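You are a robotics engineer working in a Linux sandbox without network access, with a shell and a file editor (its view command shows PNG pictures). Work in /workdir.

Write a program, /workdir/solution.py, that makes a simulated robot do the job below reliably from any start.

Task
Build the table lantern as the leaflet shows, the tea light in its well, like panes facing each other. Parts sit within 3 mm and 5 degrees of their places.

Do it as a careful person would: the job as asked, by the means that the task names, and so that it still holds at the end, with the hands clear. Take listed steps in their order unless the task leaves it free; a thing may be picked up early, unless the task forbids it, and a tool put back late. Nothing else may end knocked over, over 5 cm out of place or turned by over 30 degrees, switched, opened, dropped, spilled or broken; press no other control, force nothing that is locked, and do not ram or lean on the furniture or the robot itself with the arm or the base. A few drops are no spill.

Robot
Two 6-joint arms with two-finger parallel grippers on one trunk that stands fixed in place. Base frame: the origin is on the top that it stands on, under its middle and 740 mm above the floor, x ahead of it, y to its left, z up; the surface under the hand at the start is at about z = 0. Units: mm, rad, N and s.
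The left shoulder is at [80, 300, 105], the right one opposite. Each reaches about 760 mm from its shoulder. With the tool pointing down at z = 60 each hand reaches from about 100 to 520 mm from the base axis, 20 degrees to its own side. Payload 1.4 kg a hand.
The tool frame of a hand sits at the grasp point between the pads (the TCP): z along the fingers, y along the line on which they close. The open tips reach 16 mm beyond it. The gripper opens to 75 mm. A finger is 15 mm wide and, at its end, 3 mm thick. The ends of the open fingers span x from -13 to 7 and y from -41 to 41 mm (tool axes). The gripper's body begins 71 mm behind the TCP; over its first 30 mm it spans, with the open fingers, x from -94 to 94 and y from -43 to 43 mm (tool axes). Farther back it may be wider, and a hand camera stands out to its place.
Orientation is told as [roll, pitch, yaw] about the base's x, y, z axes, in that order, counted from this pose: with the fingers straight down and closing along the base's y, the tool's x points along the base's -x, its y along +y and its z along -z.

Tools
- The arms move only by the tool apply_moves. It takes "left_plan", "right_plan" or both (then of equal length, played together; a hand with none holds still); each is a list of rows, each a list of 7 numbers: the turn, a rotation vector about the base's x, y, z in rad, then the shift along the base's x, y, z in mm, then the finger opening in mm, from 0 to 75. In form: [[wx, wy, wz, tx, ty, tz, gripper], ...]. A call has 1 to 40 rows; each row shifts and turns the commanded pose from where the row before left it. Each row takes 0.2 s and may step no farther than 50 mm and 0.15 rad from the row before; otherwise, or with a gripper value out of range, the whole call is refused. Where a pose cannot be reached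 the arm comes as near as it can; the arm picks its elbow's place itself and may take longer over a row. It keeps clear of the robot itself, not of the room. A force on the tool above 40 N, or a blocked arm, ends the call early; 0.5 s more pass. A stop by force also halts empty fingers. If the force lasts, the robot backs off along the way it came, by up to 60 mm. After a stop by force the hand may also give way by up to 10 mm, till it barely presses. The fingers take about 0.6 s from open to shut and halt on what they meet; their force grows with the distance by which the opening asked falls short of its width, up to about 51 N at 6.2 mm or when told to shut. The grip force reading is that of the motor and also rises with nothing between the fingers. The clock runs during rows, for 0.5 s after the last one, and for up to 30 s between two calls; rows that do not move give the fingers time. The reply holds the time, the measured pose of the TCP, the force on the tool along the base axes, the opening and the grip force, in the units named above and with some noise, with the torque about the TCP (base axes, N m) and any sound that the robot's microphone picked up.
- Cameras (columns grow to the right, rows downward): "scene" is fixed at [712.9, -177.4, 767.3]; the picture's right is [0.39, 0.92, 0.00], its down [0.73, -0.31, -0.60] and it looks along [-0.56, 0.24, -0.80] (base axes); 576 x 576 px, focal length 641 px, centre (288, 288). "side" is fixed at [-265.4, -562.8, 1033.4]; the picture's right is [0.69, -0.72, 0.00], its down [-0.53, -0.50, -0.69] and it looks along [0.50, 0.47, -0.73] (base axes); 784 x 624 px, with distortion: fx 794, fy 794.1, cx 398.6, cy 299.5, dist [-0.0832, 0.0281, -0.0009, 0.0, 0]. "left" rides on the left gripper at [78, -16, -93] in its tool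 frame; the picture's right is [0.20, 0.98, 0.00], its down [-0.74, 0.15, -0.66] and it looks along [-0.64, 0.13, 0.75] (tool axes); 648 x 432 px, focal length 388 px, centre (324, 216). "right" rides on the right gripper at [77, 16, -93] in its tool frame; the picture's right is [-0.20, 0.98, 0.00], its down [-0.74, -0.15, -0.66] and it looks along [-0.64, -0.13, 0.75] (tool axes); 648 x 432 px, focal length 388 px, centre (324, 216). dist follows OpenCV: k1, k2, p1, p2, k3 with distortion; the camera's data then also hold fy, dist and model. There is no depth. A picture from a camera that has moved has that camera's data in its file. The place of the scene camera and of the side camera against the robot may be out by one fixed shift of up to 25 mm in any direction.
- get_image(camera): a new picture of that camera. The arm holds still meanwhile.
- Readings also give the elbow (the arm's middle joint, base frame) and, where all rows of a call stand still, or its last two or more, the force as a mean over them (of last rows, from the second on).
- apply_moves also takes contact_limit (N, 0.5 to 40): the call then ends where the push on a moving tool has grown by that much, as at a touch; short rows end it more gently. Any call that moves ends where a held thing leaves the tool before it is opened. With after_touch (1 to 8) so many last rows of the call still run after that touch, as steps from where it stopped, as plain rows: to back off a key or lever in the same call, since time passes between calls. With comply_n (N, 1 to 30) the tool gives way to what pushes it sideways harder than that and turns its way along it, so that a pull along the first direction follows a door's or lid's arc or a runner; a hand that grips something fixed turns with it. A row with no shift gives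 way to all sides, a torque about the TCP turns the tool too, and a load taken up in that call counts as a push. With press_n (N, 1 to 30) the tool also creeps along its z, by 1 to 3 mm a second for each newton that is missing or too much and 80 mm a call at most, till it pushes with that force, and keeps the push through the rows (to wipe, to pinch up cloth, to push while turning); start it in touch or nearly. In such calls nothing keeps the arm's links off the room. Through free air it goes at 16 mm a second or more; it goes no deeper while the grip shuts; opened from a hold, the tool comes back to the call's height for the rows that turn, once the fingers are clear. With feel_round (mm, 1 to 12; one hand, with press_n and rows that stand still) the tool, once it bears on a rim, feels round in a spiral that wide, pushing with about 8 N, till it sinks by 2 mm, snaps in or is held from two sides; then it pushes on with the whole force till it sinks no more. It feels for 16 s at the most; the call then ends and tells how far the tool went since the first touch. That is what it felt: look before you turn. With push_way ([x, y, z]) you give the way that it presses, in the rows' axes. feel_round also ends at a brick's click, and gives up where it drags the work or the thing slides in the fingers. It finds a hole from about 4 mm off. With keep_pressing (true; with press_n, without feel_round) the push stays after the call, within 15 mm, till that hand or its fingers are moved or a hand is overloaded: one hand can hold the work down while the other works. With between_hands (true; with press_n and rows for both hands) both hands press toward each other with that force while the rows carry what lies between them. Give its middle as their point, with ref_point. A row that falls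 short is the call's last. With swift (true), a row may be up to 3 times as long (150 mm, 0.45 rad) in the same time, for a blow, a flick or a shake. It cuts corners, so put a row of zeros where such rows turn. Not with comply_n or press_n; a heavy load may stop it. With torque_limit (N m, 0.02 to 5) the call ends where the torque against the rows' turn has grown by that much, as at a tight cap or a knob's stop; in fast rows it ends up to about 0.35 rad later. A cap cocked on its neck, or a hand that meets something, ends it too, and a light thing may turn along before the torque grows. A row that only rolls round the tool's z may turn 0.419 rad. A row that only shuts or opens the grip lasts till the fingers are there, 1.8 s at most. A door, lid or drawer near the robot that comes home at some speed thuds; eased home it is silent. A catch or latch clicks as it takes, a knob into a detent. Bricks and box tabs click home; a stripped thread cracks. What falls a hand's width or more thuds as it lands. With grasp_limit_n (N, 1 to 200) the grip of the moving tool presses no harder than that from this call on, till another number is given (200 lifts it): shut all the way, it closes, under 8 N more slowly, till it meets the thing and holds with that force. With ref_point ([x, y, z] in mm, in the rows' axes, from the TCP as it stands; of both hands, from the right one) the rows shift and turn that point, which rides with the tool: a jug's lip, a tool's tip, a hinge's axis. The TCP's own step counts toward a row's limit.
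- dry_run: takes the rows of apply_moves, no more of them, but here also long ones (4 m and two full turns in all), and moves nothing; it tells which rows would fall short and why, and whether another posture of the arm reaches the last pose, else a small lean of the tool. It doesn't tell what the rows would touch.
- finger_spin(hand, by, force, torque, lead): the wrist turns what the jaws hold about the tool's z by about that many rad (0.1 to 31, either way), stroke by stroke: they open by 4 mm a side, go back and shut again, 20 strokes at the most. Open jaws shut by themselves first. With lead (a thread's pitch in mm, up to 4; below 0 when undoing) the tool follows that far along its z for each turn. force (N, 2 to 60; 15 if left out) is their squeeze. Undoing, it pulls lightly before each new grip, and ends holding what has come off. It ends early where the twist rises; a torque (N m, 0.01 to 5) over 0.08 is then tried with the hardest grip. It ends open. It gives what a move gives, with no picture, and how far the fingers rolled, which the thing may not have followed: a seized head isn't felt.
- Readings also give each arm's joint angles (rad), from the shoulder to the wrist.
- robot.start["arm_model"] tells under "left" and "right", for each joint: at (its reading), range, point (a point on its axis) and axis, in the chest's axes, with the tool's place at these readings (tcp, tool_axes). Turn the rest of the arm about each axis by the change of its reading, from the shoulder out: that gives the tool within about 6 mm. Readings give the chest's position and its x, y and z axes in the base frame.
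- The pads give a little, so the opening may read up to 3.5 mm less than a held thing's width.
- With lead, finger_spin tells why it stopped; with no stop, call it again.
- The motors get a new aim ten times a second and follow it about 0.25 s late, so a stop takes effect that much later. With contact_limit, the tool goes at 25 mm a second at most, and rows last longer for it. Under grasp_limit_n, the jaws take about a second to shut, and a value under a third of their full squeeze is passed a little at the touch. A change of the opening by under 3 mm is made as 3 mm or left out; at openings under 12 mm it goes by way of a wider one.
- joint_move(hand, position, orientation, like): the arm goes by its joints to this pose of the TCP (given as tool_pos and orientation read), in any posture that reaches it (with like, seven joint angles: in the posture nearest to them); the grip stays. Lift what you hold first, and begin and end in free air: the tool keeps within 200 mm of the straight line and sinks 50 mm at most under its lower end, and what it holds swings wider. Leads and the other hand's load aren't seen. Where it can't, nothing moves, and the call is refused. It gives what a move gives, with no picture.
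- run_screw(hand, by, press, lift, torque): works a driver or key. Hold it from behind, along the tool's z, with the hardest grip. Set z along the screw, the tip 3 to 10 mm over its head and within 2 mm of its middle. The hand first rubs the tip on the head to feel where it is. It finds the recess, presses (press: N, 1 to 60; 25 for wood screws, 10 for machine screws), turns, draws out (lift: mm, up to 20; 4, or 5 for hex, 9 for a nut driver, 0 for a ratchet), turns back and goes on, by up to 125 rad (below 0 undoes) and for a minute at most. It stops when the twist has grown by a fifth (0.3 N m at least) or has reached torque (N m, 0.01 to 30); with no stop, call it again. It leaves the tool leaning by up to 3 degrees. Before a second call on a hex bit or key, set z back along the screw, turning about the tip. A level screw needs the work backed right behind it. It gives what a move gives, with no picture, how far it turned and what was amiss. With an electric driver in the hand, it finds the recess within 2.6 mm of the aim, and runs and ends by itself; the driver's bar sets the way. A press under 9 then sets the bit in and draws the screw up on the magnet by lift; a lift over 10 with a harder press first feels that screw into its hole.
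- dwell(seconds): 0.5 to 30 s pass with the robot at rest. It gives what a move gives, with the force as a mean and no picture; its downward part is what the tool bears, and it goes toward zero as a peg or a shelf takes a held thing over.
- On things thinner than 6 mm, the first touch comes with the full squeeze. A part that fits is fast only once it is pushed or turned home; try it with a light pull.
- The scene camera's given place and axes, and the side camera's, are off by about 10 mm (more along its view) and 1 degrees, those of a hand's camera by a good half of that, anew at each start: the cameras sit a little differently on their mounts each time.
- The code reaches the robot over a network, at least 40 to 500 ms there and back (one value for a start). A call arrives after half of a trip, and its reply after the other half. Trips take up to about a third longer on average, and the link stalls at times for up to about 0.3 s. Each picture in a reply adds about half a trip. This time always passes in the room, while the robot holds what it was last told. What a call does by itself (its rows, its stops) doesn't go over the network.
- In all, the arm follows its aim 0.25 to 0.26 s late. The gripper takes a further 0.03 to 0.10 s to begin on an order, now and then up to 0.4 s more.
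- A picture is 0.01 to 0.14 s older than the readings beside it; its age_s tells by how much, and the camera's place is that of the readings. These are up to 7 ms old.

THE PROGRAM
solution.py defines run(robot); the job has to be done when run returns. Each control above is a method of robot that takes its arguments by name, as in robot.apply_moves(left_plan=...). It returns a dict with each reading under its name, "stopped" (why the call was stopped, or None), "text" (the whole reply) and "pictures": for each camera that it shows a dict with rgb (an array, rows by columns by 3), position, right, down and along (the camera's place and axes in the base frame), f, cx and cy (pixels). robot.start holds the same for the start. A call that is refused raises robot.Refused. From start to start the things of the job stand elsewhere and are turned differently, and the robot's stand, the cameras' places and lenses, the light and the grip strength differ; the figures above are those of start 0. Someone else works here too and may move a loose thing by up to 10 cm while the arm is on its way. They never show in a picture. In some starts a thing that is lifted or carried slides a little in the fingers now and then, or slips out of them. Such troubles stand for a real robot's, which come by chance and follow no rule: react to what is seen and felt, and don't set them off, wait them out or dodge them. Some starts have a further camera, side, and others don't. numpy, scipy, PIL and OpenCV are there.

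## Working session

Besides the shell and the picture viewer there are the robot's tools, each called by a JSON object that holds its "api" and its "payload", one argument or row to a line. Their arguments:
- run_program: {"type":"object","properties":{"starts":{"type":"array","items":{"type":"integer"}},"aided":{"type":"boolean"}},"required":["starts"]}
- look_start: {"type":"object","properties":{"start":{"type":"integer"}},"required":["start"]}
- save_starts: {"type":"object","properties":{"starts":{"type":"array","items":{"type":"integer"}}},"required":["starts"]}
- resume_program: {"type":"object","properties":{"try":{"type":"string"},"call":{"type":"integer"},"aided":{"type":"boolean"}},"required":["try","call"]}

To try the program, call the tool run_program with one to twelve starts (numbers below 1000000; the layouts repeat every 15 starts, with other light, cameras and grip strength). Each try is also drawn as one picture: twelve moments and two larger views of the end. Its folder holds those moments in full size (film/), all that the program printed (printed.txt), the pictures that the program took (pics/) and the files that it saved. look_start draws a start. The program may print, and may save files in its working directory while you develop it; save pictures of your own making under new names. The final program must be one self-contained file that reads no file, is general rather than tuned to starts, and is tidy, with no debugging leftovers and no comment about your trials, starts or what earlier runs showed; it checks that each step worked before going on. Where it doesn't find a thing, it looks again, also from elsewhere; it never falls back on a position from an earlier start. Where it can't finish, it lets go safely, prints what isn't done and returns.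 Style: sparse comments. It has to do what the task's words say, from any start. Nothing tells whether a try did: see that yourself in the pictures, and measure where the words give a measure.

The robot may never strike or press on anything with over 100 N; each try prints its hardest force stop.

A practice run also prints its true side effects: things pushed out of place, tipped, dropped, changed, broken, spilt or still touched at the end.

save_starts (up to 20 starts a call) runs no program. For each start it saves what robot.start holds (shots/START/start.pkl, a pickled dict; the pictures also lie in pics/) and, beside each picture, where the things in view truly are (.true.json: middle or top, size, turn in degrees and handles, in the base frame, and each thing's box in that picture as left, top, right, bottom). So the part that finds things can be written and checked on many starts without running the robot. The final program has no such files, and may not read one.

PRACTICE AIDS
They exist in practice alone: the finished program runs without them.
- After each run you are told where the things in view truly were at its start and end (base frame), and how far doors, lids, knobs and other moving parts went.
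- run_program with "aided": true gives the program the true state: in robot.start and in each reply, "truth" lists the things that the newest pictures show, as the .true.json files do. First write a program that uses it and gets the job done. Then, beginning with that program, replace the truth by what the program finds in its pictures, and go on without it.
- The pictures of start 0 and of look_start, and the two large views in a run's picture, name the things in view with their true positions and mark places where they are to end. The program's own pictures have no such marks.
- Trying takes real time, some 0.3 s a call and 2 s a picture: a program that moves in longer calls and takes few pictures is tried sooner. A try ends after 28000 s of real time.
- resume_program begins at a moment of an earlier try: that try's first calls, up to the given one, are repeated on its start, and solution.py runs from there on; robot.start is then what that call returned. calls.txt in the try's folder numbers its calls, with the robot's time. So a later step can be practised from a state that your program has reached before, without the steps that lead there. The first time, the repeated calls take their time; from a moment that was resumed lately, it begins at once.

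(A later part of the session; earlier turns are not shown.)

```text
    except Exception: log(traceback.format_exc()); print(traceback.format_exc().splitlines()[-1])
                      ~~~^^^^^^^^^^^^^^^^^^^^^^^^
  File "solution.py", line 1883, in log
    print('[%d %.0fs]' % (DBG.calls, DBG.clock), *a, file=DBG.f, flush=True)
    ~~~~~^^^^^^^^^^^^^^^^^^^^^^^^^^^^^^^^^^^^^^^^^^^^^^^^^^^^^^^^^^^^^^^^^^^
TypeError: print() got an unexpected keyword argument 'file'

start 89: the program crashed; ended at 2 s after 1 calls; force stops 0; side effects: none; picture: runs/044_start89/film.png
truly, at the start (base frame, mm): lantern base middle [366.0, -28.0, 10.0], turned -93.0 degrees; grooved post middle [404.0, 205.0, 77.0], turned -74.0 degrees; grooved post middle [422.0, 144.0, 77.0], turned -74.0 degrees; grooved post middle [484.0, 161.0, 77.0], turned -74.0 degrees; grooved post middle [466.0, 223.0, 77.0], turned -74.0 degrees; star pane middle [442.0, -199.0, 64.0], turned 2.0 degrees; heart pane middle [444.0, -245.0, 64.0], turned 2.0 degrees; star pane middle [445.0, -291.0, 64.0], turned 2.0 degrees; heart pane middle [446.0, -337.0, 64.0], turned 2.0 degrees; battery tea light middle [192.0, -77.0, 19.0], turned -72.0 degrees; top frame middle [232.0, 155.0, 8.0], turned -116.0 degrees; lantern roof middle [209.0, -215.0, 28.0], turned -109.0 degrees; pane holder middle [444.0, -267.0, 12.0], turned -88.0 degrees; post holder middle [444.0, 183.0, 11.0], turned -74.0 degrees; leaflet middle [654.0, -43.0, 133.0], turned -90.0 degrees
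truly, at the end (base frame, mm): lantern base middle [366.0, -28.0, 10.0], turned -93.0 degrees; grooved post middle [404.0, 205.0, 77.0], turned -74.0 degrees; grooved post middle [422.0, 144.0, 77.0], turned -74.0 degrees; grooved post middle [484.0, 161.0, 77.0], turned -74.0 degrees; grooved post middle [466.0, 223.0, 77.0], turned -74.0 degrees; star pane middle [442.0, -199.0, 64.0], turned 2.0 degrees; heart pane middle [444.0, -245.0, 64.0], turned 2.0 degrees; star pane middle [445.0, -291.0, 64.0], turned 2.0 degrees; heart pane middle [446.0, -337.0, 64.0], turned 2.0 degrees; battery tea light middle [192.0, -77.0, 19.0], turned -72.0 degrees; top frame middle [232.0, 155.0, 8.0], turned -116.0 degrees; lantern roof middle [209.0, -215.0, 28.0], turned -109.0 degrees; pane holder middle [444.0, -267.0, 12.0], turned -88.0 degrees; post holder middle [444.0, 183.0, 11.0], turned -74.0 degrees; leaflet middle [654.0, -43.0, 133.0], turned -90.0 degrees
Traceback (most recent call last):
  File "solution.py", line 1984, in play
    try: step()
         ~~~~^^
  File "solution.py", line 1836, in build
    self.survey()
    ~~~~~~~~~~~^^
  File "solution.py", line 1427, in survey
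    self.rise(arm)
    ~~~~~~~~~^^^^^
  File "solution.py", line 1414, in rise
    self.space(arm).travel(Q[np.minimum(arm.chain.room(Q), 0.05).argmax()])
    ~~~~~~~~~~~~~~~~~~~~~~^^^^^^^^^^^^^^^^^^^^^^^^^^^^^^^^^^^^^^^^^^^^^^^^^
  File "solution.py", line 1905, in f
    if after: after(self, r, c, *a, **k)
              ~~~~~^^^^^^^^^^^^^^^^^^^^^
  File "solution.py", line 1931, in <lambda>
    wrap(Space, 'travel', lambda s, r, c, goal, *a: log('travel', s.arm.side, s.arm.hand.pose()[:3, 3].round(), 'q', goal, 'lead', (s.arm.lead() * 1000).round(), 'rt %.1f dt %.1f' % (time.time() - c[0], DBG.clock - c[1])), _trav0)
                                                    ~~~^^^^^^^^^^^^^^^^^^^^^^^^^^^^^^^^^^^^^^^^^^^^^^^^^^^^^^^^^^^^^^^^^^^^^^^^^^^^^^^^^^^^^^^^^^^^^^^^^^^^^^^^^^^^^^^^^^^^^^^^^^^^^^^^^^^^^^^^^^^^^^^^^^^^^^^^^^^^^^^^^^^^^^
  File "solution.py", line 1883, in log
    print('[%d %.0fs]' % (DBG.calls, DBG.clock), *a, file=DBG.f, flush=True)
    ~~~~~^^^^^^^^^^^^^^^^^^^^^^^^^^^^^^^^^^^^^^^^^^^^^^^^^^^^^^^^^^^^^^^^^^^
TypeError: print() got an unexpected keyword argument 'file'

During handling of the above exception, another exception occurred:

Traceback (most recent call last):
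  File "solution.py", line 2018, in run
    try: play(w)
         ~~~~^^^
  File "solution.py", line 1985, in play
    except Exception: log(traceback.format_exc()); print(traceback.format_exc().splitlines()[-1])
                      ~~~^^^^^^^^^^^^^^^^^^^^^^^^
  File "solution.py", line 1883, in log
    print('[%d %.0fs]' % (DBG.calls, DBG.clock), *a, file=DBG.f, flush=True)
    ~~~~~^^^^^^^^^^^^^^^^^^^^^^^^^^^^^^^^^^^^^^^^^^^^^^^^^^^^^^^^^^^^^^^^^^^
TypeError: print() got an unexpected keyword argument 'file'

start 94: the program crashed; ended at 2 s after 1 calls; force stops 0; side effects: none; picture: runs/044_start94/film.png
truly, at the start (base frame, mm): lantern base middle [380.0, -17.0, 10.0], turned -88.0 degrees; grooved post middle [415.0, 210.0, 77.0], turned -84.0 degrees; grooved post middle [421.0, 146.0, 77.0], turned -84.0 degrees; grooved post middle [485.0, 152.0, 77.0], turned -84.0 degrees; grooved post middle [478.0, 216.0, 77.0], turned -84.0 degrees; star pane middle [456.0, -130.0, 64.0], turned -2.0 degrees; heart pane middle [455.0, -175.0, 64.0], turned -2.0 degrees; star pane middle [453.0, -220.0, 64.0], turned -2.0 degrees; heart pane middle [452.0, -265.0, 64.0], turned -2.0 degrees; battery tea light middle [267.0, -127.0, 19.0], turned -99.0 degrees; top frame middle [273.0, 209.0, 8.0], turned -91.0 degrees; lantern roof middle [145.0, -134.0, 28.0], turned -125.0 degrees; pane holder middle [454.0, -198.0, 12.0], turned -92.0 degrees; post holder middle [450.0, 181.0, 11.0], turned -84.0 degrees; leaflet middle [640.0, 115.0, 133.0], turned -91.0 degrees
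truly, at the end (base frame, mm): lantern base middle [380.0, -17.0, 10.0], turned -88.0 degrees; grooved post middle [415.0, 210.0, 77.0], turned -84.0 degrees; grooved post middle [421.0, 146.0, 77.0], turned -84.0 degrees; grooved post middle [485.0, 152.0, 77.0], turned -84.0 degrees; grooved post middle [478.0, 216.0, 77.0], turned -84.0 degrees; star pane middle [456.0, -130.0, 64.0], turned -2.0 degrees; heart pane middle [455.0, -175.0, 64.0], turned -2.0 degrees; star pane middle [453.0, -220.0, 64.0], turned -2.0 degrees; heart pane middle [452.0, -265.0, 64.0], turned -2.0 degrees; battery tea light middle [267.0, -127.0, 19.0], turned -99.0 degrees; top frame middle [273.0, 209.0, 8.0], turned -91.0 degrees; lantern roof middle [145.0, -134.0, 28.0], turned -125.0 degrees; pane holder middle [454.0, -198.0, 12.0], turned -92.0 degrees; post holder middle [450.0, 181.0, 11.0], turned -84.0 degrees; leaflet middle [640.0, 115.0, 133.0], turned -91.0 degrees
Traceback (most recent call last):
  File "solution.py", line 1984, in play
    try: step()
         ~~~~^^
  File "solution.py", line 1836, in build
    self.survey()
    ~~~~~~~~~~~^^
  File "solution.py", line 1427, in survey
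    self.rise(arm)
    ~~~~~~~~~^^^^^
  File "solution.py", line 1414, in rise
    self.space(arm).travel(Q[np.minimum(arm.chain.room(Q), 0.05).argmax()])
    ~~~~~~~~~~~~~~~~~~~~~~^^^^^^^^^^^^^^^^^^^^^^^^^^^^^^^^^^^^^^^^^^^^^^^^^
  File "solution.py", line 1905, in f
    if after: after(self, r, c, *a, **k)
              ~~~~~^^^^^^^^^^^^^^^^^^^^^
  File "solution.py", line 1931, in <lambda>
    wrap(Space, 'travel', lambda s, r, c, goal, *a: log('travel', s.arm.side, s.arm.hand.pose()[:3, 3].round(), 'q', goal, 'lead', (s.arm.lead() * 1000).round(), 'rt %.1f dt %.1f' % (time.time() - c[0], DBG.clock - c[1])), _trav0)
                                                    ~~~^^^^^^^^^^^^^^^^^^^^^^^^^^^^^^^^^^^^^^^^^^^^^^^^^^^^^^^^^^^^^^^^^^^^^^^^^^^^^^^^^^^^^^^^^^^^^^^^^^^^^^^^^^^^^^^^^^^^^^^^^^^^^^^^^^^^^^^^^^^^^^^^^^^^^^^^^^^^^^^^^^^^^^
  File "solution.py", line 1883, in log
    print('[%d %.0fs]' % (DBG.calls, DBG.clock), *a, file=DBG.f, flush=True)
    ~~~~~^^^^^^^^^^^^^^^^^^^^^^^^^^^^^^^^^^^^^^^^^^^^^^^^^^^^^^^^^^^^^^^^^^^
TypeError: print() got an unexpected keyword argument 'file'

During handling of the above exception, another exception occurred:

Traceback (most recent call last):
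  File "solution.py", line 2018, in run
    try: play(w)
         ~~~~^^^
  File "solution.py", line 1985, in play
    except Exception: log(traceback.format_exc()); print(traceback.format_exc().splitlines()[-1])
                      ~~~^^^^^^^^^^^^^^^^^^^^^^^^
  File "solution.py", line 1883, in log
    print('[%d %.0fs]' % (DBG.calls, DBG.clock), *a, file=DBG.f, flush=True)
    ~~~~~^^^^^^^^^^^^^^^^^^^^^^^^^^^^^^^^^^^^^^^^^^^^^^^^^^^^^^^^^^^^^^^^^^^
TypeError: print() got an unexpected keyword argument 'file'

start 97: the program crashed; ended at 2 s after 1 calls; force stops 0; side effects: none; picture: runs/044_start97/film.png
truly, at the start (base frame, mm): lantern base middle [351.0, 23.0, 10.0], turned -70.0 degrees; grooved post middle [349.0, 261.0, 77.0], turned -86.0 degrees; grooved post middle [353.0, 197.0, 77.0], turned -86.0 degrees; grooved post middle [417.0, 202.0, 77.0], turned -86.0 degrees; grooved post middle [412.0, 266.0, 77.0], turned -86.0 degrees; star pane middle [386.0, -144.0, 64.0], turned 4.0 degrees; heart pane middle [389.0, -190.0, 64.0], turned 4.0 degrees; star pane middle [392.0, -232.0, 64.0], turned 4.0 degrees; heart pane middle [396.0, -281.0, 64.0], turned 4.0 degrees; battery tea light middle [210.0, -96.0, 19.0], turned -86.0 degrees; top frame middle [212.0, 224.0, 8.0], turned -103.0 degrees; lantern roof middle [210.0, -202.0, 28.0], turned -83.0 degrees; pane holder middle [391.0, -210.0, 12.0], turned -86.0 degrees; post holder middle [383.0, 231.0, 11.0], turned -86.0 degrees; leaflet middle [600.0, 74.0, 133.0], turned -93.0 degrees
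truly, at the end (base frame, mm): lantern base middle [351.0, 23.0, 10.0], turned -70.0 degrees; grooved post middle [349.0, 261.0, 77.0], turned -86.0 degrees; grooved post middle [353.0, 197.0, 77.0], turned -86.0 degrees; grooved post middle [417.0, 202.0, 77.0], turned -86.0 degrees; grooved post middle [412.0, 266.0, 77.0], turned -86.0 degrees; star pane middle [386.0, -144.0, 64.0], turned 4.0 degrees; heart pane middle [389.0, -190.0, 64.0], turned 4.0 degrees; star pane middle [392.0, -232.0, 64.0], turned 4.0 degrees; heart pane middle [396.0, -281.0, 64.0], turned 4.0 degrees; battery tea light middle [210.0, -96.0, 19.0], turned -86.0 degrees; top frame middle [212.0, 224.0, 8.0], turned -103.0 degrees; lantern roof middle [210.0, -202.0, 28.0], turned -83.0 degrees; pane holder middle [391.0, -210.0, 12.0], turned -86.0 degrees; post holder middle [383.0, 231.0, 11.0], turned -86.0 degrees; leaflet middle [600.0, 74.0, 133.0], turned -93.0 degrees
Traceback (most recent call last):
  File "solution.py", line 1984, in play
    try: step()
         ~~~~^^
  File "solution.py", line 1836, in build
    self.survey()
    ~~~~~~~~~~~^^
  File "solution.py", line 1427, in survey
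    self.rise(arm)
    ~~~~~~~~~^^^^^
  File "solution.py", line 1414, in rise
    self.space(arm).travel(Q[np.minimum(arm.chain.room(Q), 0.05).argmax()])
    ~~~~~~~~~~~~~~~~~~~~~~^^^^^^^^^^^^^^^^^^^^^^^^^^^^^^^^^^^^^^^^^^^^^^^^^
  File "solution.py", line 1905, in f
    if after: after(self, r, c, *a, **k)
              ~~~~~^^^^^^^^^^^^^^^^^^^^^
  File "solution.py", line 1931, in <lambda>
    wrap(Space, 'travel', lambda s, r, c, goal, *a: log('travel', s.arm.side, s.arm.hand.pose()[:3, 3].round(), 'q', goal, 'lead', (s.arm.lead() * 1000).round(), 'rt %.1f dt %.1f' % (time.time() - c[0], DBG.clock - c[1])), _trav0)
                                                    ~~~^^^^^^^^^^^^^^^^^^^^^^^^^^^^^^^^^^^^^^^^^^^^^^^^^^^^^^^^^^^^^^^^^^^^^^^^^^^^^^^^^^^^^^^^^^^^^^^^^^^^^^^^^^^^^^^^^^^^^^^^^^^^^^^^^^^^^^^^^^^^^^^^^^^^^^^^^^^^^^^^^^^^^^
  File "solution.py", line 1883, in log
    print('[%d %.0fs]' % (DBG.calls, DBG.clock), *a, file=DBG.f, flush=True)
    ~~~~~^^^^^^^^^^^^^^^^^^^^^^^^^^^^^^^^^^^^^^^^^^^^^^^^^^^^^^^^^^^^^^^^^^^
TypeError: print() got an unexpected keyword argument 'file'

During handling of the above exception, another exception occurred:

Traceback (most recent call last):
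  File "solution.py", line 2018, in run
    try: play(w)
         ~~~~^^^
  File "solution.py", line 1985, in play
    except Exception: log(traceback.format_exc()); print(traceback.format_exc().splitlines()[-1])
                      ~~~^^^^^^^^^^^^^^^^^^^^^^^^
  File "solution.py", line 1883, in log
    print('[%d %.0fs]' % (DBG.calls, DBG.clock), *a, file=DBG.f, flush=True)
    ~~~~~^^^^^^^^^^^^^^^^^^^^^^^^^^^^^^^^^^^^^^^^^^^^^^^^^^^^^^^^^^^^^^^^^^^
TypeError: print() got an unexpected keyword argument 'file'

start 99: the program crashed; ended at 2 s after 1 calls; force stops 0; side effects: none; picture: runs/044_start99/film.png
truly, at the start (base frame, mm): lantern base middle [345.0, 1.0, 10.0], turned -84.0 degrees; grooved post middle [413.0, 200.0, 77.0], turned -59.0 degrees; grooved post middle [446.0, 145.0, 77.0], turned -59.0 degrees; grooved post middle [501.0, 178.0, 77.0], turned -59.0 degrees; grooved post middle [468.0, 233.0, 77.0], turned -59.0 degrees; star pane middle [445.0, -142.0, 64.0], turned 7.0 degrees; heart pane middle [450.0, -187.0, 64.0], turned 7.0 degrees; star pane middle [456.0, -232.0, 64.0], turned 7.0 degrees; heart pane middle [462.0, -280.0, 64.0], turned 7.0 degrees; battery tea light middle [296.0, -112.0, 19.0], turned -75.0 degrees; top frame middle [287.0, 163.0, 8.0], turned -90.0 degrees; lantern roof middle [148.0, -137.0, 28.0], turned -124.0 degrees; pane holder middle [453.0, -209.0, 12.0], turned -83.0 degrees; post holder middle [457.0, 189.0, 11.0], turned -59.0 degrees; leaflet middle [660.0, -17.0, 133.0], turned -91.0 degrees
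truly, at the end (base frame, mm): lantern base middle [345.0, 1.0, 10.0], turned -84.0 degrees; grooved post middle [413.0, 200.0, 77.0], turned -59.0 degrees; grooved post middle [446.0, 145.0, 77.0], turned -59.0 degrees; grooved post middle [501.0, 178.0, 77.0], turned -59.0 degrees; grooved post middle [468.0, 233.0, 77.0], turned -59.0 degrees; star pane middle [445.0, -142.0, 64.0], turned 7.0 degrees; heart pane middle [450.0, -187.0, 64.0], turned 7.0 degrees; star pane middle [456.0, -232.0, 64.0], turned 7.0 degrees; heart pane middle [462.0, -280.0, 64.0], turned 7.0 degrees; battery tea light middle [296.0, -112.0, 19.0], turned -75.0 degrees; top frame middle [287.0, 163.0, 8.0], turned -90.0 degrees; lantern roof middle [148.0, -137.0, 28.0], turned -124.0 degrees; pane holder middle [453.0, -209.0, 12.0], turned -83.0 degrees; post holder middle [457.0, 189.0, 11.0], turned -59.0 degrees; leaflet middle [660.0, -17.0, 133.0], turned -91.0 degrees
Traceback (most recent call last):
  File "solution.py", line 1984, in play
    try: step()
         ~~~~^^
  File "solution.py", line 1836, in build
    self.survey()
    ~~~~~~~~~~~^^
  File "solution.py", line 1427, in survey
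    self.rise(arm)
    ~~~~~~~~~^^^^^
  File "solution.py", line 1414, in rise
    self.space(arm).travel(Q[np.minimum(arm.chain.room(Q), 0.05).argmax()])
    ~~~~~~~~~~~~~~~~~~~~~~^^^^^^^^^^^^^^^^^^^^^^^^^^^^^^^^^^^^^^^^^^^^^^^^^
  File "solution.py", line 1905, in f
    if after: after(self, r, c, *a, **k)
              ~~~~~^^^^^^^^^^^^^^^^^^^^^
  File "solution.py", line 1931, in <lambda>
    wrap(Space, 'travel', lambda s, r, c, goal, *a: log('travel', s.arm.side, s.arm.hand.pose()[:3, 3].round(), 'q', goal, 'lead', (s.arm.lead() * 1000).round(), 'rt %.1f dt %.1f' % (time.time() - c[0], DBG.clock - c[1])), _trav0)
                                                    ~~~^^^^^^^^^^^^^^^^^^^^^^^^^^^^^^^^^^^^^^^^^^^^^^^^^^^^^^^^^^^^^^^^^^^^^^^^^^^^^^^^^^^^^^^^^^^^^^^^^^^^^^^^^^^^^^^^^^^^^^^^^^^^^^^^^^^^^^^^^^^^^^^^^^^^^^^^^^^^^^^^^^^^^^
  File "solution.py", line 1883, in log
    print('[%d %.0fs]' % (DBG.calls, DBG.clock), *a, file=DBG.f, flush=True)
    ~~~~~^^^^^^^^^^^^^^^^^^^^^^^^^^^^^^^^^^^^^^^^^^^^^^^^^^^^^^^^^^^^^^^^^^^
TypeError: print() got an unexpected keyword argument 'file'

During handling of the above exception, another exception occurred:

Traceback (most recent call last):
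  File "solution.py", line 2018, in run
    try: play(w)
         ~~~~^^^
  File "solution.py", line 1985, in play
    except Exception: log(traceback.format_exc()); print(traceback.format_exc().splitlines()[-1])
                      ~~~^^^^^^^^^^^^^^^^^^^^^^^^
  File "solution.py", line 1883, in log
    print('[%d %.0fs]' % (DBG.calls, DBG.clock), *a, file=DBG.f, flush=True)
    ~~~~~^^^^^^^^^^^^^^^^^^^^^^^^^^^^^^^^^^^^^^^^^^^^^^^^^^^^^^^^^^^^^^^^^^^
TypeError: print() got an unexpected keyword argument 'file'
```

```bash
cd /workdir; ls; ls dev dev/src; ls runs | tail -20; find /workdir -type f | wc -l; wc -l dev/src/*
```

```text
__pycache__
dev
pics
runs
shots
solution.py
start0
dev:
att.py
build.sh
common.py
debug.py
dv.py
ed.py
ev.sh
feas.py
fing.pkl
fing.py
kin.py
lg.sh
lib.py
m1.pkl
m1.py
m2.py
m3.py
m4.py
m5.py
meas.py
mont.py
off.py
p1.py
p2.py
p3.py
p4.py
p5.py
p6.py
p7.py
p8.py
parts0.py
plan0.py
probe_lib.py
res.sh
src
src_033
src_034b
src_037
src_grid
steps.py
t1.py
t2.py
tri.py
v.png

dev/src:
a_geom.py
b_shape.py
c_parts.py
d_match.py
e_belief.py
f_arm.py
g_space.py
h_view.py
i_world.py
j_build.py
k_build.py
l_run.py
041_start90
041_start92
041_start93
041_start94
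041_start96
041_start97
041_start98
041_start99
042_start99
043_start99
044_start78
044_start79
044_start84
044_start85
044_start87
044_start88
044_start89
044_start94
044_start97
044_start99
1541
  108 dev/src/a_geom.py
   94 dev/src/b_shape.py
  213 dev/src/c_parts.py
  222 dev/src/d_match.py
  156 dev/src/e_belief.py
  229 dev/src/f_arm.py
   98 dev/src/g_space.py
  188 dev/src/h_view.py
  167 dev/src/i_world.py
   86 dev/src/j_build.py
  303 dev/src/k_build.py
    7 dev/src/l_run.py
 1871 total
```

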